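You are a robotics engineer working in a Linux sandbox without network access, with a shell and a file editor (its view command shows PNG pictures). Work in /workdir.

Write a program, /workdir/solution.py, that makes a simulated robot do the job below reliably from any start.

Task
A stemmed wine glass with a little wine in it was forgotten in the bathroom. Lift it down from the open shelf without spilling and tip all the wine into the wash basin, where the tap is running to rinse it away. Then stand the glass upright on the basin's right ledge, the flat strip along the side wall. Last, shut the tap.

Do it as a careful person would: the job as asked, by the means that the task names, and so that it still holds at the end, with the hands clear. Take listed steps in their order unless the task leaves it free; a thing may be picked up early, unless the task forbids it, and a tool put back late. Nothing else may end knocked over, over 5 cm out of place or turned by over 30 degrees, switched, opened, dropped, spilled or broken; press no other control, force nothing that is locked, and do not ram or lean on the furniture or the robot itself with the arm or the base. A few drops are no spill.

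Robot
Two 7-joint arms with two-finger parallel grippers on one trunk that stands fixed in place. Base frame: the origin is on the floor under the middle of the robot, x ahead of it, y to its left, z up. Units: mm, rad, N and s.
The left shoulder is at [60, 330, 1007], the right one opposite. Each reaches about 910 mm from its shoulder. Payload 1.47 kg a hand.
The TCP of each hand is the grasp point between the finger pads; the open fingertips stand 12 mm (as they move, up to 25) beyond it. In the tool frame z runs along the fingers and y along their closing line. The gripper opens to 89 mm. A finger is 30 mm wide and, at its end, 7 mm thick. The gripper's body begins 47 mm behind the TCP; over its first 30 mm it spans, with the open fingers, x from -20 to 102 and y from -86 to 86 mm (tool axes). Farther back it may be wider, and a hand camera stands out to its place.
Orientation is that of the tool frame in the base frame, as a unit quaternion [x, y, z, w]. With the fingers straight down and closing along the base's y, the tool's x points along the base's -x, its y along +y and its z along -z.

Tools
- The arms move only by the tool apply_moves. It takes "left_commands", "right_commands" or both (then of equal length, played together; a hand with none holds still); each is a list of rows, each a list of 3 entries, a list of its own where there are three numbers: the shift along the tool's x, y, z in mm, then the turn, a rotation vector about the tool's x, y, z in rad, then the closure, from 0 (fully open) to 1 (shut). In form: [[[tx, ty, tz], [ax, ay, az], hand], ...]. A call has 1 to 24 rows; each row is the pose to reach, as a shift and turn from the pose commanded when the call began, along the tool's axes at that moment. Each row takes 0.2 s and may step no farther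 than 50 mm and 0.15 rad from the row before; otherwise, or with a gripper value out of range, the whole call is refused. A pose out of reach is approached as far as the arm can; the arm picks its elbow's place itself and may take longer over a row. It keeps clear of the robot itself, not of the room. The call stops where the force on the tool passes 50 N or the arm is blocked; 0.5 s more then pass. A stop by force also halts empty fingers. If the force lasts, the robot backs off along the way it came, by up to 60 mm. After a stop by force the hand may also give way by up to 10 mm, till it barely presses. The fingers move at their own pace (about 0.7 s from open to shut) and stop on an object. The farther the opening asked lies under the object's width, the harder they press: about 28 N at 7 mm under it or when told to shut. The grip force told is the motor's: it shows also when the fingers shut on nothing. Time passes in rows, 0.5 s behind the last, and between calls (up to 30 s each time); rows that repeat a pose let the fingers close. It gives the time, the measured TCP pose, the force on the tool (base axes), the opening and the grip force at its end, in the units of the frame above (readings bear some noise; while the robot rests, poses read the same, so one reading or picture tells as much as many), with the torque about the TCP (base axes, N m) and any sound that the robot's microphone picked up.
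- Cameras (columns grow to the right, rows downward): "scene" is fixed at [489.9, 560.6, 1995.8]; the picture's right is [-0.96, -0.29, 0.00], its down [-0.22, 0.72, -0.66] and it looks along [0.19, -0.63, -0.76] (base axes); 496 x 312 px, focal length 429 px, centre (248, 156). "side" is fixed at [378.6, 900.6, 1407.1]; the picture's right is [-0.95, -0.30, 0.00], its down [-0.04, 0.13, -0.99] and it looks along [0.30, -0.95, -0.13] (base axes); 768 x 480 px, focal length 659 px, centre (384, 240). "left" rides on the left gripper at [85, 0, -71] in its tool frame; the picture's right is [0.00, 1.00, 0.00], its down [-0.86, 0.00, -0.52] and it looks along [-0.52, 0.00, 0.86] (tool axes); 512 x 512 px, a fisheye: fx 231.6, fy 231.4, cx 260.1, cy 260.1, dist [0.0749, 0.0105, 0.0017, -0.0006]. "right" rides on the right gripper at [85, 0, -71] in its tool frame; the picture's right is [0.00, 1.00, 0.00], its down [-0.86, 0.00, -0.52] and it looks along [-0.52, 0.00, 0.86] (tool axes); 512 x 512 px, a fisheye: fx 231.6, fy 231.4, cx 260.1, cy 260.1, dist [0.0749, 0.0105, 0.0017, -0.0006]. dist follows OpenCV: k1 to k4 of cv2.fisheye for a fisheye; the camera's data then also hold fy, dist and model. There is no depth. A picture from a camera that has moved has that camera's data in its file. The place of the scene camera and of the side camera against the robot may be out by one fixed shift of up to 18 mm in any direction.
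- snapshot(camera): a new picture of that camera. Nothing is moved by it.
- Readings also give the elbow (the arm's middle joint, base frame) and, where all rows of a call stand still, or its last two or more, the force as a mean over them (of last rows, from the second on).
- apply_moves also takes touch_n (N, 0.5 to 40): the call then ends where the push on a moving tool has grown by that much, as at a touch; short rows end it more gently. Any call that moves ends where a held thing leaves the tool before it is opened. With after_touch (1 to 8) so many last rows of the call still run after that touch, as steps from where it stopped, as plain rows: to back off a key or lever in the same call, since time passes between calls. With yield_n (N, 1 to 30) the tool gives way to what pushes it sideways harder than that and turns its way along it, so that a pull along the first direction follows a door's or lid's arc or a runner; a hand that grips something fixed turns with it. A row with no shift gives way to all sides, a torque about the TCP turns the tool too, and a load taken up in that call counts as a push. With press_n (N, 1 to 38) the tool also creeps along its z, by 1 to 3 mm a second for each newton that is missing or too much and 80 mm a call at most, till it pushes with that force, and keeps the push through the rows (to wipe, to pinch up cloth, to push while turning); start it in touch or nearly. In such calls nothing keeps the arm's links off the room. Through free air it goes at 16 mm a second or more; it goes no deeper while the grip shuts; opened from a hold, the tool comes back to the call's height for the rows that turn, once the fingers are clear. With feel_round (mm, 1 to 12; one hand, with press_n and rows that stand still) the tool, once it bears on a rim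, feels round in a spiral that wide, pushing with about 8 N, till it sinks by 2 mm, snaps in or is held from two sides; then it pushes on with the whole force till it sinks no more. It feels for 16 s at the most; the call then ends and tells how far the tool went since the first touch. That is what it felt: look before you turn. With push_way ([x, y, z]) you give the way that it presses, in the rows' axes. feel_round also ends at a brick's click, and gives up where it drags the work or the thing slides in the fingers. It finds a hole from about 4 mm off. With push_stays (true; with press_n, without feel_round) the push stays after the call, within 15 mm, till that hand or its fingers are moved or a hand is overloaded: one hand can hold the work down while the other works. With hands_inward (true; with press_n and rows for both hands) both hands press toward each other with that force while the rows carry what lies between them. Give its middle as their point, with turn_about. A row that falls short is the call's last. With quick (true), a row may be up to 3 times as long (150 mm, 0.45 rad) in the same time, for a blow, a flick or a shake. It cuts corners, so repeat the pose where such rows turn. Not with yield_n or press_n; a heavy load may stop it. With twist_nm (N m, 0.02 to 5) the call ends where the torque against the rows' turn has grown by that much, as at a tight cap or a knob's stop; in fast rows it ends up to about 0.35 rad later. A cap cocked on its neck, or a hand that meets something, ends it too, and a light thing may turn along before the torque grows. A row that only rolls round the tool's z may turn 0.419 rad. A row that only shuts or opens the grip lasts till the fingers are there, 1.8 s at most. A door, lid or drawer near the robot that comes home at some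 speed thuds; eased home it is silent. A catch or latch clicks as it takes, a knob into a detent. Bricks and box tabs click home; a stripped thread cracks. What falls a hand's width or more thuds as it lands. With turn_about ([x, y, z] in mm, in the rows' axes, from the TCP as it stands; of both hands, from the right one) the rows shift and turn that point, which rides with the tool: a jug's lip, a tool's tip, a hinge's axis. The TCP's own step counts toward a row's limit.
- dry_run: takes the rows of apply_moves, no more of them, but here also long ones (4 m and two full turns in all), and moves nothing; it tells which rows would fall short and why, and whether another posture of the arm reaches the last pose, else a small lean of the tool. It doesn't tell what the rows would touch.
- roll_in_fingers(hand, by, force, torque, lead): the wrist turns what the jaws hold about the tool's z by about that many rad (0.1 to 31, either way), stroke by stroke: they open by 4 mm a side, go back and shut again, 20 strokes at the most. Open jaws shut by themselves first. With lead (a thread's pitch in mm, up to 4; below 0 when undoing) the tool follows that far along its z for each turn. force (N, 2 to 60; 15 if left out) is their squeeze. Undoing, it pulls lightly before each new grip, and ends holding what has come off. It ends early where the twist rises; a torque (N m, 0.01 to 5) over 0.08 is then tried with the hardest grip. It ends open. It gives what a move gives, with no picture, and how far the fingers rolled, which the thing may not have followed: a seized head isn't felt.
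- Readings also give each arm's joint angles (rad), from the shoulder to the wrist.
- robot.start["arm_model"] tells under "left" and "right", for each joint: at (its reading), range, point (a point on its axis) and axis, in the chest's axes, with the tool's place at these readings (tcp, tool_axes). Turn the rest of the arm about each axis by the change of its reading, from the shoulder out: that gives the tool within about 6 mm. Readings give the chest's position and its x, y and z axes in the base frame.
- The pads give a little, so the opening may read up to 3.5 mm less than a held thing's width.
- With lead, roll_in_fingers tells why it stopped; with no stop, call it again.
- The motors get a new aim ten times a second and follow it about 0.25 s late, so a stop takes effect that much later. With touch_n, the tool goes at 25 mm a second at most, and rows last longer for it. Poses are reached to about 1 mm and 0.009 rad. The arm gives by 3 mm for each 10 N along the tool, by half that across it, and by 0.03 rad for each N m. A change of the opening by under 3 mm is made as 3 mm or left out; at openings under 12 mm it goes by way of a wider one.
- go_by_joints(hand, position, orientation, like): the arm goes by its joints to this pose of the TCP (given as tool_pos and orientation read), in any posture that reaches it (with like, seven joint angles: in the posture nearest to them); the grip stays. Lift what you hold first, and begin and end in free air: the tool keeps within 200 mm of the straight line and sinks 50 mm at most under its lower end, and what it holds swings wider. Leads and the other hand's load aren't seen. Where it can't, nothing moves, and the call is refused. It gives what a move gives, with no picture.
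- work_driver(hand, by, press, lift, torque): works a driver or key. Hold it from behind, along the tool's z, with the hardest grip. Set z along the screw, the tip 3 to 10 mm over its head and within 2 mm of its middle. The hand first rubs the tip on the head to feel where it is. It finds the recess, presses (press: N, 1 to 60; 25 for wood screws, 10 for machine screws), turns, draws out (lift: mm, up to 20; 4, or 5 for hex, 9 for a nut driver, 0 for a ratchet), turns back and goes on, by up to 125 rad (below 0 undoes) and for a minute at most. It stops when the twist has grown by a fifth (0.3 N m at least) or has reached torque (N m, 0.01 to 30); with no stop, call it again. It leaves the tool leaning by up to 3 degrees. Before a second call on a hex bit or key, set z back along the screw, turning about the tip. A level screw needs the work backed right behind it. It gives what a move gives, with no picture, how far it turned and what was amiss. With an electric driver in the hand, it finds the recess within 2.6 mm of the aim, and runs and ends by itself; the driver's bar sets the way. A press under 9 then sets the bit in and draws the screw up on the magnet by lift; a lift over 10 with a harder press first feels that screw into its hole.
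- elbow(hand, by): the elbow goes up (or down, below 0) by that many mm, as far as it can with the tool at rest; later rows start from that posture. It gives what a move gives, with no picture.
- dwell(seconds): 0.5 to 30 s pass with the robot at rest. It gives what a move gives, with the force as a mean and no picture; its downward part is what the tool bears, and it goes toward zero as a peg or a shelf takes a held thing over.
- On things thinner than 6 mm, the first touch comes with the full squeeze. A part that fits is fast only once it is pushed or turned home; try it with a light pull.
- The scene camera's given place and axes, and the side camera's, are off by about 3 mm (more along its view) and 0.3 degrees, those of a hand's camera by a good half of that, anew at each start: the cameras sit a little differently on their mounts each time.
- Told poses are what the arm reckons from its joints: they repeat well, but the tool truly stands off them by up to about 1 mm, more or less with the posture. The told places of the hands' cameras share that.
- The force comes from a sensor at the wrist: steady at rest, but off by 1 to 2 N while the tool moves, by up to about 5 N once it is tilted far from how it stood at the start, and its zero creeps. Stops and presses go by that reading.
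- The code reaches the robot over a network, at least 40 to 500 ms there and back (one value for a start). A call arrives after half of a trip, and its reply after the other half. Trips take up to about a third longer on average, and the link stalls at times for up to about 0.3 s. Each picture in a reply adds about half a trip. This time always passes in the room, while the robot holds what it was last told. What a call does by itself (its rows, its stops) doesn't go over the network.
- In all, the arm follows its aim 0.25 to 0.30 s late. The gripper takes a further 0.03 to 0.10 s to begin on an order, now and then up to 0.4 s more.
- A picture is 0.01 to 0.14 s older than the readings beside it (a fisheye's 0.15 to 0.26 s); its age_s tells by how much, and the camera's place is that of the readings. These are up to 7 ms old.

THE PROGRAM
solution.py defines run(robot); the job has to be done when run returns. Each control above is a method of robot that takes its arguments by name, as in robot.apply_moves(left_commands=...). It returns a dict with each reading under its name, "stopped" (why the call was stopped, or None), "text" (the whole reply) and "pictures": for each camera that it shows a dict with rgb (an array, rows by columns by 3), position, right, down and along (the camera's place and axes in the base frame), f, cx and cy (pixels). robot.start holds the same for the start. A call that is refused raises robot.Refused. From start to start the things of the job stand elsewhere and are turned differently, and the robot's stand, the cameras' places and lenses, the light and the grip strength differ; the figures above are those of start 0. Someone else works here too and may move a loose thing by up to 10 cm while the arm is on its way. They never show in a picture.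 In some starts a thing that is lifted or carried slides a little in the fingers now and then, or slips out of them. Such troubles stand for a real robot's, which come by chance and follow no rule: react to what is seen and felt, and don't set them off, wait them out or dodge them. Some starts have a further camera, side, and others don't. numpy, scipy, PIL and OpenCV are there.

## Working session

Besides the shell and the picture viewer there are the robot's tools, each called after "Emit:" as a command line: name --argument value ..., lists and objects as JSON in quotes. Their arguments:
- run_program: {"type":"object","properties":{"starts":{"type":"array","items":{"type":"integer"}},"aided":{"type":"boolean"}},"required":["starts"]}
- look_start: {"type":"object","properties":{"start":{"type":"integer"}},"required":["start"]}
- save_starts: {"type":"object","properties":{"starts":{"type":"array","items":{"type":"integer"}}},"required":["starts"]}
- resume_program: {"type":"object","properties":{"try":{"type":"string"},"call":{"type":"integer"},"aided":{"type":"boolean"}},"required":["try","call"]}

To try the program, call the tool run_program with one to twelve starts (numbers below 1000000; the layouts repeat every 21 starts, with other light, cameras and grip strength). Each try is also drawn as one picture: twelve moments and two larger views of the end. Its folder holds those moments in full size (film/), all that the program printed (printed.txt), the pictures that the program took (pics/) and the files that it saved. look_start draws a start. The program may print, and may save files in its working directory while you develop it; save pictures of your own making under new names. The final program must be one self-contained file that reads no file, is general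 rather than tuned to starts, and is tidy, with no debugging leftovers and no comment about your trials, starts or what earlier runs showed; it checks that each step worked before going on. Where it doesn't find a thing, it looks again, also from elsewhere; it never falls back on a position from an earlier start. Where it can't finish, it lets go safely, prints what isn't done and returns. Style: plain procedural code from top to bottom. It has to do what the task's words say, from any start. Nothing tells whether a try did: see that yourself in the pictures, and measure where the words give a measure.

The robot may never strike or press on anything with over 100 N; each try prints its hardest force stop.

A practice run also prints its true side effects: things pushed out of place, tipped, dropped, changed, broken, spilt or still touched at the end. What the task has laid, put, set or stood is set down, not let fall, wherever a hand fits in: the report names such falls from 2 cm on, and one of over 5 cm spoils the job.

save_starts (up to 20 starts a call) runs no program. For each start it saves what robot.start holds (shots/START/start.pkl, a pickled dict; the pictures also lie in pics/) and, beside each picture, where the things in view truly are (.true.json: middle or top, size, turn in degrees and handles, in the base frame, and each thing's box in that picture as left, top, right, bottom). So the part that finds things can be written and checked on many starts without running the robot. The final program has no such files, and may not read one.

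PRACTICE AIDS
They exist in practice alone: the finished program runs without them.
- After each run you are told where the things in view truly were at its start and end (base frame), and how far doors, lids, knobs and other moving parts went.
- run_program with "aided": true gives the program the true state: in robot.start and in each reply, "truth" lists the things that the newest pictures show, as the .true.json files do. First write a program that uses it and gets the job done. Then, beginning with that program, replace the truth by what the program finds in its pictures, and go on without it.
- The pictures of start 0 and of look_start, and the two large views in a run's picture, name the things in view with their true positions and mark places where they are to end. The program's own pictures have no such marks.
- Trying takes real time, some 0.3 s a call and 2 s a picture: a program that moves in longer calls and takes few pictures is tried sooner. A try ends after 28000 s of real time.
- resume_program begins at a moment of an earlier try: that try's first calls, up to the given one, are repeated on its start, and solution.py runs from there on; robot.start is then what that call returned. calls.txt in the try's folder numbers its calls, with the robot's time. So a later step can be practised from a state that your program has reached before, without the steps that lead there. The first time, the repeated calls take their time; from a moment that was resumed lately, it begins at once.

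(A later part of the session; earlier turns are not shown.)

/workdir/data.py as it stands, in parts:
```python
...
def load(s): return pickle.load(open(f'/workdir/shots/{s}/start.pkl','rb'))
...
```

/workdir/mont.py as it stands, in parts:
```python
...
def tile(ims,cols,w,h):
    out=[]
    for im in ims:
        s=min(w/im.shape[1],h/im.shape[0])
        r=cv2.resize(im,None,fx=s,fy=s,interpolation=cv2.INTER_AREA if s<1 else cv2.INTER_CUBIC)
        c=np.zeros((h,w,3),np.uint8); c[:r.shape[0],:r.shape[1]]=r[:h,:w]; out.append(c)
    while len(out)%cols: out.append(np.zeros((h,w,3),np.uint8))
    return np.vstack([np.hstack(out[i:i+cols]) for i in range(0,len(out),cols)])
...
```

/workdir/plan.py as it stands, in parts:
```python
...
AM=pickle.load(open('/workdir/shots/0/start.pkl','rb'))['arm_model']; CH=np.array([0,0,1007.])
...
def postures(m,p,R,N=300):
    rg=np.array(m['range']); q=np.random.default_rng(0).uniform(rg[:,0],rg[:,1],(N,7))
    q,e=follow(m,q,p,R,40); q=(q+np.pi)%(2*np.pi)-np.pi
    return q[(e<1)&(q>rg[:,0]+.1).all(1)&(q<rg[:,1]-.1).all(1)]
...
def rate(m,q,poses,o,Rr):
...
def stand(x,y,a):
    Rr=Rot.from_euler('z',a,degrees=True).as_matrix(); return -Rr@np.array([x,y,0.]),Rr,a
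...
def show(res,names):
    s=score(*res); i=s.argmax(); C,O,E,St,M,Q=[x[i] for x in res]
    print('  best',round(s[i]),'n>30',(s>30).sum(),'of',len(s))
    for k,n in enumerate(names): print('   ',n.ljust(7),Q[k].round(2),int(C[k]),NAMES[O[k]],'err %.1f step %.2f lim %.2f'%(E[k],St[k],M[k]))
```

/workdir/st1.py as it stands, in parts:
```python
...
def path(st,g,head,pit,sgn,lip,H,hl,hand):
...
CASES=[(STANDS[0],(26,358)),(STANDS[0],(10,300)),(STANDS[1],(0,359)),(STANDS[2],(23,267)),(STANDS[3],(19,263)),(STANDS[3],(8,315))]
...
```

```bash
cd /workdir; ls; cat devlib.py; cat plan.py
```

```text
cam.py
data.py
devlib.py
emu.py
ex1.py
ex2.py
fitarm.py
fitarm2.py
kin.py
mont.py
pics
plan.py
pro1.py
runs
shots
solution.py
st1.py
st2.py
st3.py
start0
tab.py
tab2.py
v
import numpy as np, pickle, cv2
from scipy.spatial.transform import Rotation as Rot
def aim(yaw,pitch,roll=0):
    R0=np.array([[0,0,1],[0,-1,0],[1,0,0]],float)
    return Rot.from_euler('ZYX',[yaw,pitch,roll],degrees=True).as_matrix()@R0
def pose(r,h): return np.array(r[h+'_tool_pos'],float),Rot.from_quat(r[h+'_orientation']).as_matrix()
def rows_to(r,h,p,R,grip,step=40,turn=0.12):
    p0,R0=pose(r,h); d=R0.T@(np.array(p)-p0); w=Rot.from_matrix(R0.T@R).as_rotvec()
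    n=max(1,int(np.ceil(max(np.linalg.norm(d)/step,np.linalg.norm(w)/turn))))
    return [[(d*k/n).tolist(),(w*k/n).tolist(),grip] for k in range(1,n+1)]
def move(robot,r,h,p,R,grip,step=40,turn=0.12,**kw):
    for _ in range(8):
        rows=rows_to(r,h,p,R,grip,step,turn)
        r=robot.apply_moves(**{h+'_commands':rows[:24]},**kw)
        if r['stopped'] or len(rows)<=24: break
    print('move',h,np.round(p),'err',np.round(pose(r,h)[0]-p,1),round(np.degrees(Rot.from_matrix(R.T@pose(r,h)[1]).magnitude()),1),'q',r[h+'_joint angles'],'F',r[h+'_wrist_force'],'t',r['time_s'],r['stopped'])
    return r
def room(r):
    T={t['name']:t for t in r['truth']} if isinstance(r['truth'],list) else {t['name']:t for t in r['truth']['things']}
    a=T['wash basin']['yaw']+90; o=np.array(T['basin tap']['pivot'][:2]+[0.])
    return o,a,Rot.from_euler('z',a,degrees=True).as_matrix(),T
import numpy as np,pickle
from scipy.spatial.transform import Rotation as Rot
from devlib import aim
AM=pickle.load(open('/workdir/shots/0/start.pkl','rb'))['arm_model']; CH=np.array([0,0,1007.])
def chain(m,q):
    R=np.tile(np.eye(3),(len(q),1,1)); t=np.tile(CH,(len(q),1)); pts=[];axs=[]
    for i in range(7):
        p=np.array(m['point'][i]);a=np.array(m['axis'][i])
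        pts.append(R@p+t);axs.append(R@a)
        Ri=Rot.from_rotvec(np.outer(q[:,i]-m['at'][i],a)).as_matrix()
        t=t+np.einsum('nij,nj->ni',R,p-Ri@p); R=R@Ri
    return R@np.array(m['tcp'])+t,R@np.array(m['tool_axes']).T,np.stack(pts,1),np.stack(axs,1)
def follow(m,q,p,R,n):
    for k in range(n+1):
        t,Rt,pts,axs=chain(m,q)
        e=np.hstack([p-t,300*Rot.from_matrix(R@Rt.transpose(0,2,1)).as_rotvec()])
        if k==n: break
        J=np.concatenate([np.cross(axs,t[:,None]-pts),300*axs],2)
        dq=(J@np.linalg.solve(J.transpose(0,2,1)@J+100*np.eye(6),e[...,None]))[...,0]
        q=q+dq/np.maximum(1,np.abs(dq).max(1,keepdims=True)/0.4)
    return q,np.linalg.norm(e,axis=1)
F=9e3
BOX={'front':((-400,-370,0),(-335,390,840)),'lrim':((-400,240,0),(F,390,840)),'rrim':((-400,-370,0),(F,-250,840)),'deck':((-70,-370,0),(F,390,840)),'floor':((-400,-370,0),(F,390,790)),'counter':((-630,390,0),(F,F,840)),'disp':((-430,415,0),(-300,510,1030)),'mirror':((-300,470,0),(F,F,1150)),
'cab':((-62,-F,1185),(F,415,F)),'back':((70,-F,0),(F,F,F)),'towel':((-20,415,1340),(F,F,F)),'side':((-432,-F,0),(F,-362,F)),'cord':((-470,-F,985),(-210,-305,1260)),
'rack':((-360,-F,1470),(F,-295,F)),'dryer':((-525,-F,1285),(F,-385,F)),'shower':((-F,-F,0),(F,-585,F)),'tap':((-135,-100,0),(F,25,1030))}
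LO=np.array([b[0] for b in BOX.values()],float);HI=np.array([b[1] for b in BOX.values()],float);NAMES=list(BOX)+['mast']
def clear(m,q,o,Rr,grip=False):
    t,Rt,pts,ax=chain(m,q); S,U,E,W=pts[:,1],pts[:,2],pts[:,3],pts[:,5]; z=Rt[:,:,2]; sd=np.sign(m['point'][0][1])
    a2,a4,a6,f=-sd*ax[:,1],sd*ax[:,3],sd*ax[:,5],-sd*ax[:,4]
    P=[S+85*a2+.35*(U-S),S+.65*(U-S),E-25*a4,E+70*a4,W-330*f+65*a4,W-280*f,W-200*f,W-140*f+35*a6,W-70*f+70*a6,W+60*a6,W-15*a6]
    r=[55,55,55,52,52,50,48,45,42,46,48]
    if grip:
        P+=[t-260*z,t-190*z,t-100*z,t-80*z+90*Rt[:,:,0],t-60*z+55*Rt[:,:,1],t-60*z-55*Rt[:,:,1],t]; r+=[46,45,60,25,30,30,50]
    Pb=np.stack(P,1); P=(Pb-o)@Rr; r=np.array(r)
    d=np.maximum(LO-P[:,:,None],P[:,:,None]-HI); d=np.linalg.norm(np.maximum(d,0),axis=3)+np.minimum(d.max(3),0)
    mast=np.hypot(Pb[...,0]+110,Pb[...,1])-32
    d=np.concatenate([d,mast[...,None]],2)-r[:,None]
    d=d.min(1); return d.min(1),d.argmin(1)
def postures(m,p,R,N=300):
    rg=np.array(m['range']); q=np.random.default_rng(0).uniform(rg[:,0],rg[:,1],(N,7))
    q,e=follow(m,q,p,R,40); q=(q+np.pi)%(2*np.pi)-np.pi
    return q[(e<1)&(q>rg[:,0]+.1).all(1)&(q<rg[:,1]-.1).all(1)]
def dense(poses):
    out=[]
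    for k,((p0,R0),(p1,R1)) in enumerate(zip(poses,poses[1:])):
        w=Rot.from_matrix(R0.T@R1).as_rotvec(); n=int(max(1,np.ceil(np.linalg.norm(p1-p0)/30),np.ceil(np.linalg.norm(w)/.1)))
        out+=[(p0+(p1-p0)*i/n,R0@Rot.from_rotvec(w*i/n).as_matrix(),k+1) for i in range(1,n+1)]
    return out
def rate(m,q,poses,o,Rr):
    "per posture and leg: clearance, obstacle, tracking error, joint step, limit margin"
    rg=np.array(m['range']); L=len(poses); N=len(q)
    C=np.full((N,L),1e3);O=np.zeros((N,L),int);E=np.zeros((N,L));St=np.zeros((N,L));M=np.full((N,L),9.);Q=np.zeros((N,L,7));Q[:,0]=q
    for p,R,k in dense(poses):
        q2,e=follow(m,q,p,R,3); c,ob=clear(m,q2,o,Rr)
        O[:,k]=np.where(c<C[:,k],ob,O[:,k]);C[:,k]=np.minimum(C[:,k],c);E[:,k]=np.maximum(E[:,k],e);St[:,k]=np.maximum(St[:,k],np.abs(q2-q).max(1))
        M[:,k]=np.minimum(M[:,k],np.minimum(q2-rg[:,0],rg[:,1]-q2).min(1)); q=q2;Q[:,k]=q
    return C,O,E,St,M,Q
def score(C,O,E,St,M,Q): return np.minimum.reduce([C.min(1),150-100*E.max(1),200-400*St.max(1),500*(M.min(1)-.05)])
def stand(x,y,a):
    Rr=Rot.from_euler('z',a,degrees=True).as_matrix(); return -Rr@np.array([x,y,0.]),Rr,a
STANDS=[(-830,134,0),(-830,84,0),(-830,34,0),(-880,-16,0)]
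def show(res,names):
    s=score(*res); i=s.argmax(); C,O,E,St,M,Q=[x[i] for x in res]
    print('  best',round(s[i]),'n>30',(s>30).sum(),'of',len(s))
    for k,n in enumerate(names): print('   ',n.ljust(7),Q[k].round(2),int(C[k]),NAMES[O[k]],'err %.1f step %.2f lim %.2f'%(E[k],St[k],M[k]))
```

```bash
cd /workdir; cat st1.py; cat st3.py; cat pro1.py; cat data.py cam.py mont.py
```

```text
from plan import *
from multiprocessing import Pool
def pourposes(head,pit,sgn,lip,gh=68):
    P=[]
    for ro,f,z in [(0,0,1080),(45,.6,1010),(75,1,965),(105,1,970),(140,1,1000)]:
        Rl=aim(head,pit*f,sgn*ro); u=Rl[:,0]
        side=aim(head,0,sgn*90)[:,0] if ro==0 else np.array([0,0,-1.])+u*u[2]; side/=np.linalg.norm(side)
        off=(u*(205-gh)+31*side+8*Rl[:,2]) if ro>50 else (aim(head,pit,sgn*75)[:,0]*(205-gh))*(.6 if ro==0 else .85)
        t=np.array([*lip,0])-off; t[2]=z; P.append((f'roll{ro}',t,Rl))
    return P
def path(st,g,head,pit,sgn,lip,H,hl,hand):
    o,Rr,a=st; W=lambda p:o+Rr@np.array(p,float); psi=np.interp(g[1],[300,360],[0,28]); gh=68
    R=aim(psi,0); d=R[:,2]; G=np.array([g[0],g[1],1211+gh])-8*d
    pp=pourposes(head,pit,sgn,lip)
    P=[('off',G-230*d,R),('grasp',G,R),('out',G-190*d+[0,0,10],R)]+pp+pp[-2::-1]
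    P=[(n,W(p),Rr@R) for n,p,R in P]
    if hand=='left': RL=aim(hl,0); P+=[('hand',np.array(H)-8*RL[:,2],RL),('back',np.array(H)-100*RL[:,2],RL)]
    else:
        S=aim(-45,0);L=np.array([-160,-301,906.]); P+=[(n,W(p),Rr@R) for n,p,R in [('via',(-200,-140,1020),aim(-15,0)),('above',L-8*S[:,2]+[0,0,50],S),('down',L-8*S[:,2],S),('back',L-70*S[:,2],S)]]
    return [p[0] for p in P],[p[1:] for p in P]
CASES=[(STANDS[0],(26,358)),(STANDS[0],(10,300)),(STANDS[1],(0,359)),(STANDS[2],(23,267)),(STANDS[3],(19,263)),(STANDS[3],(8,315))]
def job(x,hand='left',cases=CASES):
    out=[];m=AM[hand]
    for S,g in cases:
        st=stand(*S); names,poses=path(st,g,*x,hand); q=postures(m,*poses[0],200); out.append(round(score(*rate(m,q,poses,*st[:2])).max()) if len(q) else -99)
        if out[-1]<20: break
    return x,out
if __name__=='__main__':
    g=np.random.default_rng(1); ri=lambda a,b,s=10:int(g.integers(a//s,b//s+1)*s)
    X=[]
    for i in range(500):
        sg=int(g.choice([-1,1])); X.append((ri(-40,20),ri(20,50),sg,(ri(-230,-190),ri(-100,60) if sg>0 else ri(40,150)),(ri(440,600),ri(20,180),ri(1150,1300)),ri(-115,-95,5)))
    R=Pool(2).map(job,X); R.sort(key=lambda r:-min(r[1]))
    for r in R[:25]: print(r)
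    for S,gl in (CASES[0],CASES[4]):
        st=stand(*S); names,poses=path(st,gl,*R[0][0],'left'); q=postures(AM['left'],*poses[0]); show(rate(AM['left'],q,poses,*st[:2]),names)
from plan import *
import itertools,sys
from multiprocessing import Pool
m=AM['right']
def path(st,H,hr,hd,lx,via):
    o,Rr,a=st; W=lambda *p:o+Rr@np.array(p,float)
    RR=aim(hr,10); Hr=np.array(H)-[0,0,38]; S=aim(a+hd,10); L=W(lx,-301,868)
    P=[('pre',Hr-110*RR[:,2],RR),('at',Hr-10*RR[:,2],RR),('via',W(*via[:3]),aim(a+via[3],10)),('above',L-10*S[:,2]+[0,0,50],S),('down',L-10*S[:,2],S),('back',L-70*S[:,2],S),('up',L-90*S[:,2]+[0,60,100],S)]
    return [p[0] for p in P],[p[1:] for p in P]
def job(x):
    out=[]
    for S in (STANDS[0],STANDS[3]):
        st=stand(*S); names,poses=path(st,*x); q=postures(m,*poses[0]); out.append(round(score(*rate(m,q,poses,*st[:2])).max()) if len(q) else -99)
    return x,out
if __name__=='__main__':
    g=np.random.default_rng(1); ri=lambda a,b,s=10:int(g.integers(a//s,b//s+1)*s)
    X=[((ri(480,660),ri(-60,200),ri(1000,1250)),ri(20,80,5),ri(-45,-20,5),ri(-190,-120),(ri(-250,-170),ri(-220,-100),ri(950,1060),ri(-30,40))) for i in range(400)]
    R=Pool(2).map(job,X); R.sort(key=lambda r:-min(r[1]))
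    for r in R[:20]: print(r)
    for S in (STANDS[0],STANDS[3]):
        st=stand(*S); names,poses=path(st,*R[0][0]); q=postures(m,*poses[0]); show(rate(m,q,poses,*st[:2]),names)
def best_start(r,h,poses,o,Rr):
    m=r0['arm_model'][h]; q=postures(m,*poses[0]); res=rate(m,q,poses,o,Rr); s=score(*res)
    now=np.array(r[h+'_joint angles']); c=np.full(len(q),1e3)
    for f in np.linspace(.1,1,14): c=np.minimum(c,clear(m,now+(q-now)*f,o,Rr,True)[0])
    tot=np.minimum(np.minimum(s,c),70)-3*np.abs(q-now).sum(1); i=tot.argmax()
    print('plan',h,round(s[i]),round(c[i]),'best',round(s.max())); print(res[5][i].round(2))
    return q[i]
def goj(robot,r,h,q):
    m=r0['arm_model'][h]; now=np.array(r[h+'_joint angles']); n=int(np.ceil(np.abs(q-now).max()/1.0))
    for k in range(1,n+1):
        qk=now+(q-now)*k/n; p,R,_,_=chain(m,qk[None])
        r=robot.go_by_joints(hand=h,position=p[0].tolist(),orientation=Rot.from_matrix(R[0]).as_quat().tolist(),like=qk.tolist())
        print('goj',(np.array(r[h+'_joint angles'])-qk).round(2),r['time_s'],r['stopped'])
    return r
def grip(robot,r,h,g):
    r=robot.apply_moves(**{h+'_commands':[[[0,0,0],[0,0,0],g]]}); print('grip',h,r[h+'_finger_gap'],r[h+'_grip_force'],r['left_wrist_force'],r['right_wrist_force']); return r
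def run(robot):
    global r0
    r=r0=robot.start
    o,a,Rr,T=room(r)
    W=lambda *p: o+Rr@np.array(p,float)
    g=Rr.T@(np.array(T['wine glass']['centre'])-o); print(g)
    shots=[]
    def snap(c,tag):
        s=robot.snapshot(camera=c); shots.append((tag,s['pictures'][c],{k:v for k,v in r.items() if k not in('pictures','truth')},s['truth']))
        tt=s['truth'] if isinstance(s['truth'],list) else s['truth']['things']
        for t in tt:
            if t['name']=='wine glass':
                print(tag,{k:v for k,v in t.items() if k not in('name','size','box')},[(pose(r,h)[1].T@(t['centre']-pose(r,h)[0])).round() for h in('left','right')])
        pickle.dump((o,a,shots),open('shots.pkl','wb'))
    psi=np.interp(g[1],[280,355],[5,25]); gh=68
    d=np.array([np.cos(np.radians(psi)),np.sin(np.radians(psi)),0]); G=np.array([g[0],g[1],1211+gh])-8*d; R=aim(a+psi,0)
    P=[(W(-260,g[1]-50,1290),aim(a+10,0)),(W(*(G-110*d)),R),(W(*G),R),(W(*(G+[0,0,10])),R),(W(*(G-170*d+[0,0,10])),R)]
    head,pit,sgn,lip=0,30,1,(-215,50)
    for k,(ro,f) in enumerate([(0,0),(45,.5),(70,.8),(90,1),(110,1),(135,1),(90,1),(0,0)]):
        Rl=aim(head,pit*f,sgn*ro); u=Rl[:,0]
        if ro==0: side=aim(head,0,sgn*90)[:,0]
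        else: side=np.array([0,0,-1.])+u*u[2]; side/=np.linalg.norm(side)
        off=u*(205-gh)+31*side+8*Rl[:,2]; t=np.array([*lip,0])-off; t[2]=[1060,1000,950,950,965,990,980,1060][k]
        P.append((W(*t),Rr@Rl))
    H=np.array([520,0,1200.]); RL=aim(-70,0); RR=aim(70,10)
    P.append((H-8*RL[:,2],RL)); P.append((H-120*RL[:,2],RL))
    q=best_start(r,'left',P,o,Rr); r=goj(robot,r,'left',q); snap('left','look')
    r=move(robot,r,'left',*P[1],0.55); snap('left','pre')
    r=move(robot,r,'left',*P[2],0.55,step=15); snap('left','at')
    r=grip(robot,r,'left',1.0); snap('left','gripped')
    r=move(robot,r,'left',*P[3],1.0,step=4); snap('left','lifted')
    r=move(robot,r,'left',*P[4],1.0,step=20); snap('left','out')
    for k in range(5,13):
        r=move(robot,r,'left',*P[k],1.0,step=25,turn=0.05 if 7<=k<=10 else 0.1)
        if k==10: r=robot.dwell(seconds=3)
        r=robot.dwell(seconds=0.5); print(r['left_wrist_force'],r['left_ft_torque'],[l for l in r['text'].split('\n') if 'sound' in l or 'hear' in l])
        snap('left','pour%d'%k); snap('right','pour%d'%k)
    r=move(robot,r,'left',*P[13],1.0,step=25); snap('left','hand')
    Hr=H-[0,0,gh-30]; S=aim(a-45,10); L=W(-160,-302,838+30)
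    Q=[(Hr-130*RR[:,2],RR),(Hr-10*RR[:,2],RR),(W(-230,-120,1050),aim(a+10,10)),(L-10*S[:,2]+[0,0,40],S),(L-10*S[:,2],S),(L-110*S[:,2],S),(W(-220,-150,1050),aim(a-10,15)),(W(-95,0,1060),aim(a+15,25)),(W(-95,0,1010),aim(a+15,25))]
    r=move(robot,r,'right',[270,-300,1229],aim(180,90),0.5)
    q=best_start(r,'right',Q,o,Rr); r=goj(robot,r,'right',q); snap('right','prehand')
    r=move(robot,r,'right',*Q[1],0.55,step=15); snap('right','at'); print(r['text'])
    r=grip(robot,r,'right',1.0); snap('right','both')
    r=grip(robot,r,'left',0.55); snap('right','alone')
    r=move(robot,r,'left',*P[14],0.55,step=15); snap('left','back')
    r=move(robot,r,'right',*Q[2],1.0,step=25)
    r=move(robot,r,'right',*Q[3],1.0,step=25); snap('right','above')
    r=move(robot,r,'right',Q[4][0]-[0,0,10],Q[4][1],1.0,step=4,touch_n=4); snap('right','down'); print(r['text'])
    r=grip(robot,r,'right',0.55); snap('right','open')
    r=move(robot,r,'right',*Q[5],0.55,step=15); snap('right','back')
    r=move(robot,r,'right',*Q[6],1.0); snap('right','tap0')
    r=move(robot,r,'right',*Q[7],1.0); snap('right','tap1')
    r=move(robot,r,'right',Q[8][0]-[0,0,10],Q[8][1],1.0,step=4,touch_n=15); snap('right','tap2'); print(r['text'])
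    r=move(robot,r,'right',*Q[7],1.0); r=move(robot,r,'right',*Q[6],1.0); snap('right','tap3')
import json,glob,pickle,numpy as np,os
def starts(): return sorted(int(s) for s in os.listdir('/workdir/shots'))
def load(s): return pickle.load(open(f'/workdir/shots/{s}/start.pkl','rb'))
def truth(s):
    T={}
    for f in glob.glob(f'/workdir/shots/{s%21}/pics/*.true.json')+glob.glob(f'/workdir/shots/{s}/pics/*.true.json'):
        for t in json.load(open(f))['things']: T[t['name']]=t
    a=T['wash basin']['yaw']+90; o=np.array(T['basin tap']['pivot'][:2]+[0.])
    return o,a,T
import numpy as np,cv2
def project(c,P):
    P=np.asarray(P,float); d=P-c['position']
    x,y,z=d@c['right'],d@c['down'],d@c['along']
    if 'dist' in c:
        r=np.hypot(x,y)+1e-9; t=np.arctan2(r,z); k=c['dist']; t2=t*t
        s=t*(1+t2*(k[0]+t2*(k[1]+t2*(k[2]+t2*k[3]))))/r
        return np.stack([c['cx']+c['f']*s*x,c['cy']+c['fy']*s*y],-1)
    return np.stack([c['cx']+c['f']*x/z,c['cy']+c['f']*y/z],-1)
def ortho(c,origin,u,v,nu,nv,res):
    "picture of the plane origin + u*col + v*row"
    U,V=np.meshgrid(np.arange(nu)*res,np.arange(nv)*res)
    P=np.array(origin)+U[...,None]*np.array(u)+V[...,None]*np.array(v)
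    px=project(c,P).astype(np.float32)
    return cv2.remap(c['rgb'],px[...,0],px[...,1],cv2.INTER_CUBIC)
def gridded(c,o,Rr,origin,u,v,w,h,res,step=20,gamma=1.0):
    im=ortho(c,o+Rr@np.array(origin,float),Rr@np.array(u,float),Rr@np.array(v,float),int(w/res),int(h/res),res)[:,:,::-1]
    im=(255*(im/255.)**gamma).astype(np.uint8).copy()
    u=np.array(u);v=np.array(v);iu=np.abs(u).argmax();iv=np.abs(v).argmax()
    for k in range(-2000,2000,step):
        a=(k-origin[iu])/u[iu]/res
        if 0<=a<im.shape[1]: cv2.line(im,(int(round(a)),0),(int(round(a)),8),(0,255,255)); cv2.putText(im,str(k),(int(a)-12,20),0,0.33,(0,140,255))
        b=(k-origin[iv])/v[iv]/res
        if 0<=b<im.shape[0]: cv2.line(im,(0,int(round(b))),(8,int(round(b))),(0,255,255)); cv2.putText(im,str(k),(9,int(b)+3),0,0.33,(0,140,255))
    return im
import pickle,sys,cv2,numpy as np
def tile(ims,cols,w,h):
    out=[]
    for im in ims:
        s=min(w/im.shape[1],h/im.shape[0])
        r=cv2.resize(im,None,fx=s,fy=s,interpolation=cv2.INTER_AREA if s<1 else cv2.INTER_CUBIC)
        c=np.zeros((h,w,3),np.uint8); c[:r.shape[0],:r.shape[1]]=r[:h,:w]; out.append(c)
    while len(out)%cols: out.append(np.zeros((h,w,3),np.uint8))
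    return np.vstack([np.hstack(out[i:i+cols]) for i in range(0,len(out),cols)])
if __name__=='__main__':
    cam=sys.argv[1]; ss=[int(a) for a in sys.argv[3:]]
    ims=[]
    for s in ss:
        im=pickle.load(open(f'shots/{s}/start.pkl','rb'))['pictures'][cam]['rgb'][:,:,::-1].copy()
        cv2.putText(im,str(s),(5,20),0,0.7,(0,255,255),2); ims.append(im)
    w,h=(496,312) if cam in('scene','side') else (500,500)
    cv2.imwrite(sys.argv[2],tile(ims,3,w,h))
```

View /workdir/start0/pics/000_side.png

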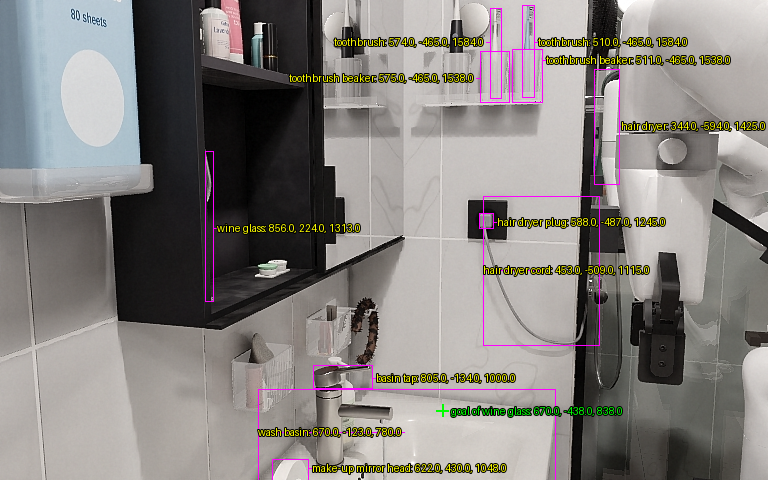

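```bash
cd /workdir; ls runs; ls runs/007*; cat > v7.py <<'E'
import pickle,cv2,glob
from mont import tile
o,a,sh=pickle.load(open(glob.glob('runs/007*/shots.pkl')[0],'rb'))
ims=[]
for tag,p,r,t in sh:
    im=p['rgb'][:,:,::-1].copy(); cv2.putText(im,tag,(5,25),0,0.9,(0,255,255),2); ims.append(im)
print(len(ims))
cv2.imwrite('v/a.png',tile(ims[:6]+ims[6:22:4]+ims[22:],6,300,300))
E
python3 v7.py
```

```text
003_start7
004_start7
005_start7
007_start7
calls.txt
film
film.png
pics
printed.txt
shots.pkl
solution.py
36
```

View /workdir/v/a.png

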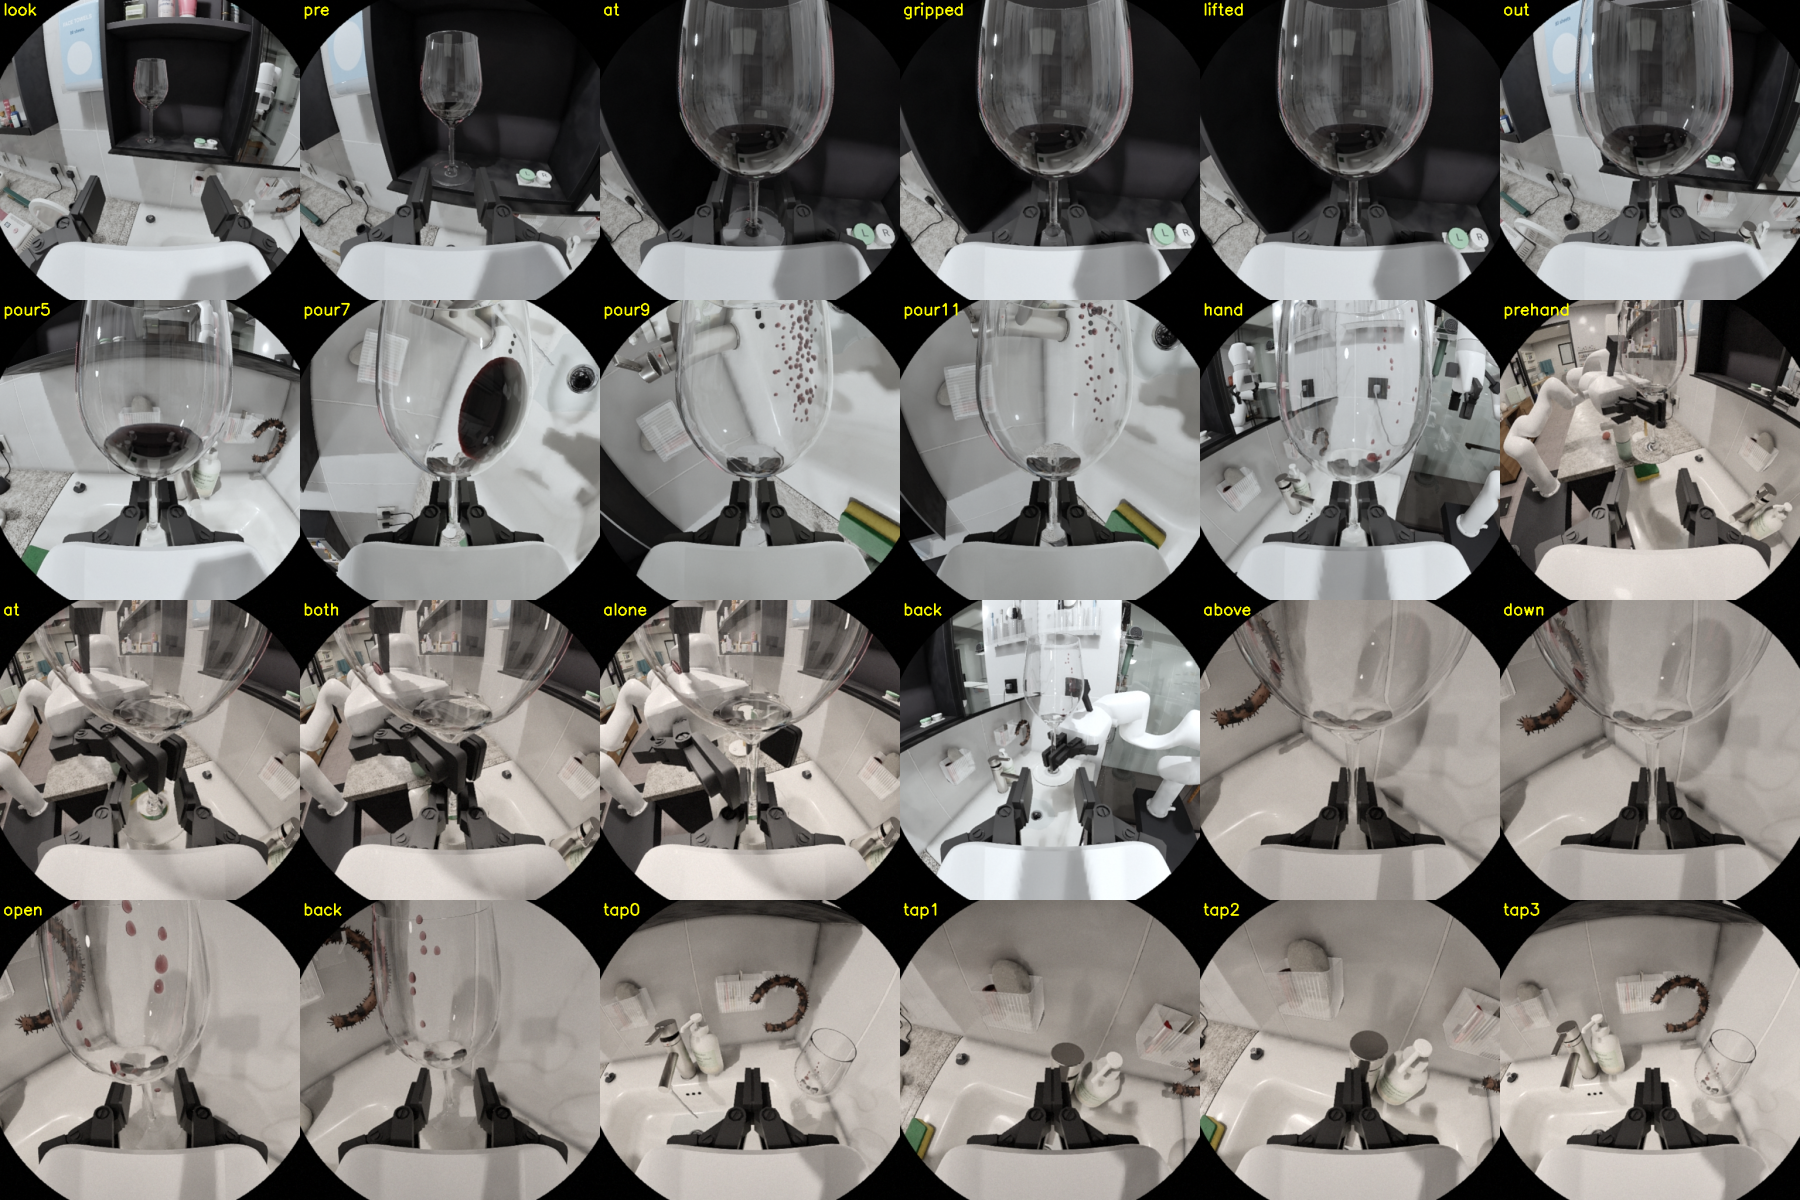

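```bash
cd /workdir; cat > st4.py <<'E'
from plan import *
import st1,st3,time
from multiprocessing import Pool
def job(x):
    H,hl,gap=x
    best=-999,None
    for hd,via in [(-45,(-200,-140,980,-15)),(-40,(-220,-120,1000,0))]:
        r=min(st3.job((H,hl+gap,hd,-170,via))[1])
        if r>best[0]: best=r,(hd,via)
    if best[0]<35: return x,best,(-99,None)
    bl=-999,None
    for pv in [(20,20,1,(-220,10)),(10,40,1,(-200,-60)),(0,40,1,(-200,40))]:
        r=min(st1.job(pv+(H,hl))[1])
        if r>bl[0]: bl=r,pv
    return x,best,bl
if __name__=='__main__':
    g=np.random.default_rng(2); ri=lambda a,b,s=10:int(g.integers(a//s,b//s+1)*s)
    X=[((ri(420,560),ri(40,220),ri(1200,1340)),ri(-105,-70,5),ri(120,135,5)) for i in range(360)]
    t=time.time();R=Pool(2).map(job,X,4); R.sort(key=lambda r:-min(r[1][0],r[2][0]))
    for r in R[:25]: print(r)
    print(time.time()-t)
E
export OMP_NUM_THREADS=1; timeout 560 python3 st4.py
```

```text
(no output)
```

```bash
cd /workdir; export OMP_NUM_THREADS=1; cat > t.py <<'E'
from plan import *
import st1,st3,time
t=time.time();print(st3.job(((500,100,1270),35,-45,-170,(-200,-140,980,-15))),time.time()-t)
t=time.time();print(st1.job((20,20,1,(-220,10),(500,100,1270),-95)),time.time()-t)
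E
python3 t.py; pgrep -fa st4
```

```text
(((500, 100, 1270), 35, -45, -170, (-200, -140, 980, -15)), [86, 76]) 1.0652081966400146
((20, 20, 1, (-220, 10), (500, 100, 1270), -95), [41, 34, 49, 54, 43, 62]) 6.921479940414429
```

```bash
cd /workdir; export OMP_NUM_THREADS=1; cat > t.py <<'E'
from plan import *
import st1,st3,time
from st1 import *
for S,gl in (CASES[0],CASES[1],CASES[4]):
    st=stand(*S); names,poses=path(st,gl,20,20,1,(-220,10),(500,100,1270),-95,'left'); q=postures(AM['left'],*poses[0]); show(rate(AM['left'],q,poses,*st[:2]),names)
E
python3 t.py; python3 -c "
from plan import *
print(np.round(AM['left']['range'],2)); print(np.round(AM['right']['range'],2))"
```

```text
  best 41 n>30 1 of 183
    off     [-0.62  0.42  1.59  1.75 -2.01  1.52  1.73] 1000 front err 0.0 step 0.00 lim 9.00
    grasp   [-0.27  0.87  1.23  1.04 -2.34  1.16  1.46] 68 disp err 0.0 step 0.15 lim 0.71
    out     [-0.57  0.47  1.5   1.66 -2.06  1.46  1.68] 91 disp err 0.0 step 0.14 lim 0.75
    roll0   [ 0.1   0.74  1.19  1.83 -2.18  1.88  2.04] 108 disp err 0.0 step 0.08 lim 0.87
    roll45  [-0.01  0.68  1.21  1.95 -1.97  1.74  1.37] 111 disp err 0.0 step 0.08 lim 0.90
    roll75  [-0.1   0.64  1.24  2.05 -1.86  1.62  0.91] 127 disp err 0.0 step 0.08 lim 1.10
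    roll105 [-0.06  0.66  1.17  1.97 -1.88  1.57  0.34] 130 disp err 0.0 step 0.09 lim 1.12
    roll140 [ 0.13  0.74  1.07  1.7  -1.89  1.58 -0.41] 105 disp err 0.0 step 0.11 lim 1.17
    roll105 [-0.05  0.66  1.16  1.97 -1.87  1.57  0.34] 109 disp err 0.0 step 0.11 lim 1.17
    roll75  [-0.1   0.64  1.24  2.05 -1.86  1.62  0.91] 132 disp err 0.0 step 0.09 lim 1.10
    roll45  [-0.    0.68  1.21  1.95 -1.97  1.73  1.37] 125 disp err 0.0 step 0.08 lim 1.08
    roll0   [ 0.1   0.73  1.19  1.83 -2.18  1.88  2.04] 109 disp err 0.0 step 0.08 lim 0.88
    hand    [-0.69  1.04  1.68  1.13 -2.84 -1.14  1.91] 40 mirror err 0.0 step 0.22 lim 0.22
    back    [-0.75  1.07  1.67  0.96 -2.85 -1.36  1.93] 83 mirror err 0.0 step 0.06 lim 0.21
  best 42 n>30 2 of 175
    off     [-1.28  0.94  2.18  2.19 -2.27  1.13  1.53] 1000 front err 0.0 step 0.00 lim 9.00
    grasp   [-0.56  1.02  1.59  1.26 -2.43  0.78  1.31] 63 disp err 0.0 step 0.16 lim 0.62
    out     [-1.22  0.85  2.07  2.04 -2.28  1.02  1.54] 91 mirror err 0.0 step 0.15 lim 0.63
    roll0   [ 0.1   0.74  1.19  1.83 -2.18  1.88  2.04] 109 disp err 0.0 step 0.19 lim 0.77
    roll45  [-0.    0.68  1.2   1.95 -1.97  1.73  1.37] 112 disp err 0.0 step 0.08 lim 0.90
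    roll75  [-0.1   0.64  1.24  2.05 -1.85  1.62  0.91] 128 disp err 0.0 step 0.08 lim 1.10
    roll105 [-0.05  0.65  1.16  1.97 -1.87  1.57  0.34] 131 disp err 0.0 step 0.09 lim 1.12
    roll140 [ 0.13  0.74  1.06  1.7  -1.89  1.58 -0.41] 106 disp err 0.0 step 0.11 lim 1.17
    roll105 [-0.05  0.65  1.16  1.97 -1.87  1.57  0.34] 110 disp err 0.0 step 0.11 lim 1.17
    roll75  [-0.1   0.64  1.23  2.05 -1.85  1.62  0.91] 133 disp err 0.0 step 0.09 lim 1.10
    roll45  [-0.    0.67  1.2   1.95 -1.97  1.73  1.37] 126 disp err 0.0 step 0.08 lim 1.09
    roll0   [ 0.1   0.73  1.18  1.83 -2.17  1.87  2.04] 111 disp err 0.0 step 0.08 lim 0.88
    hand    [-0.69  1.05  1.69  1.13 -2.85 -1.14  1.92] 41 mirror err 0.0 step 0.22 lim 0.20
    back    [-0.75  1.08  1.68  0.96 -2.86 -1.36  1.94] 83 mirror err 0.0 step 0.06 lim 0.20
  best 48 n>30 4 of 196
    off     [-1.47  0.94  2.04  2.05 -2.31  0.76  1.48] 1000 front err 0.0 step 0.00 lim 9.00
    grasp   [-0.51  1.13  1.53  0.9  -2.28  0.49  1.03] 52 disp err 0.0 step 0.23 lim 0.68
    out     [-1.36  0.84  1.91  1.87 -2.3   0.66  1.51] 85 disp err 0.0 step 0.22 lim 0.71
    roll0   [-0.52  0.56  1.41  2.14 -2.22  1.6   2.13] 185 mirror err 0.0 step 0.17 lim 0.67
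    roll45  [-0.63  0.48  1.4   2.23 -2.05  1.39  1.42] 210 disp err 0.0 step 0.08 lim 0.85
    roll75  [-0.73  0.42  1.42  2.31 -1.97  1.23  0.93] 221 front err 0.0 step 0.08 lim 0.85
    roll105 [-0.61  0.45  1.28  2.21 -1.98  1.21  0.37] 213 front err 0.0 step 0.09 lim 0.87
    roll140 [-0.38  0.53  1.16  1.99 -1.93  1.26 -0.37] 206 disp err 0.0 step 0.11 lim 0.98
    roll105 [-0.6   0.44  1.28  2.21 -1.98  1.2   0.37] 211 disp err 0.0 step 0.11 lim 0.95
    roll75  [-0.73  0.41  1.41  2.31 -1.96  1.22  0.93] 214 front err 0.0 step 0.09 lim 0.85
    roll45  [-0.62  0.47  1.39  2.23 -2.05  1.38  1.42] 223 front err 0.0 step 0.09 lim 0.86
    roll0   [-0.52  0.54  1.4   2.14 -2.21  1.59  2.14] 209 disp err 0.0 step 0.08 lim 0.84
    hand    [-0.69  1.07  1.73  1.12 -2.9  -1.14  1.95] 84 disp err 0.0 step 0.19 lim 0.15
    back    [-0.74  1.1   1.73  0.96 -2.91 -1.36  1.97] 86 disp err 0.0 step 0.06 lim 0.15
[[-3.05  3.05]
 [-2.02  2.06]
 [-3.05  3.05]
 [-0.05  3.16]
 [-3.05  3.05]
 [-1.66  3.11]
 [-3.05  3.05]]
[[-3.05  3.05]
 [-2.02  2.06]
 [-3.05  3.05]
 [-0.05  3.16]
 [-3.05  3.05]
 [-1.66  3.11]
 [-3.05  3.05]]
```

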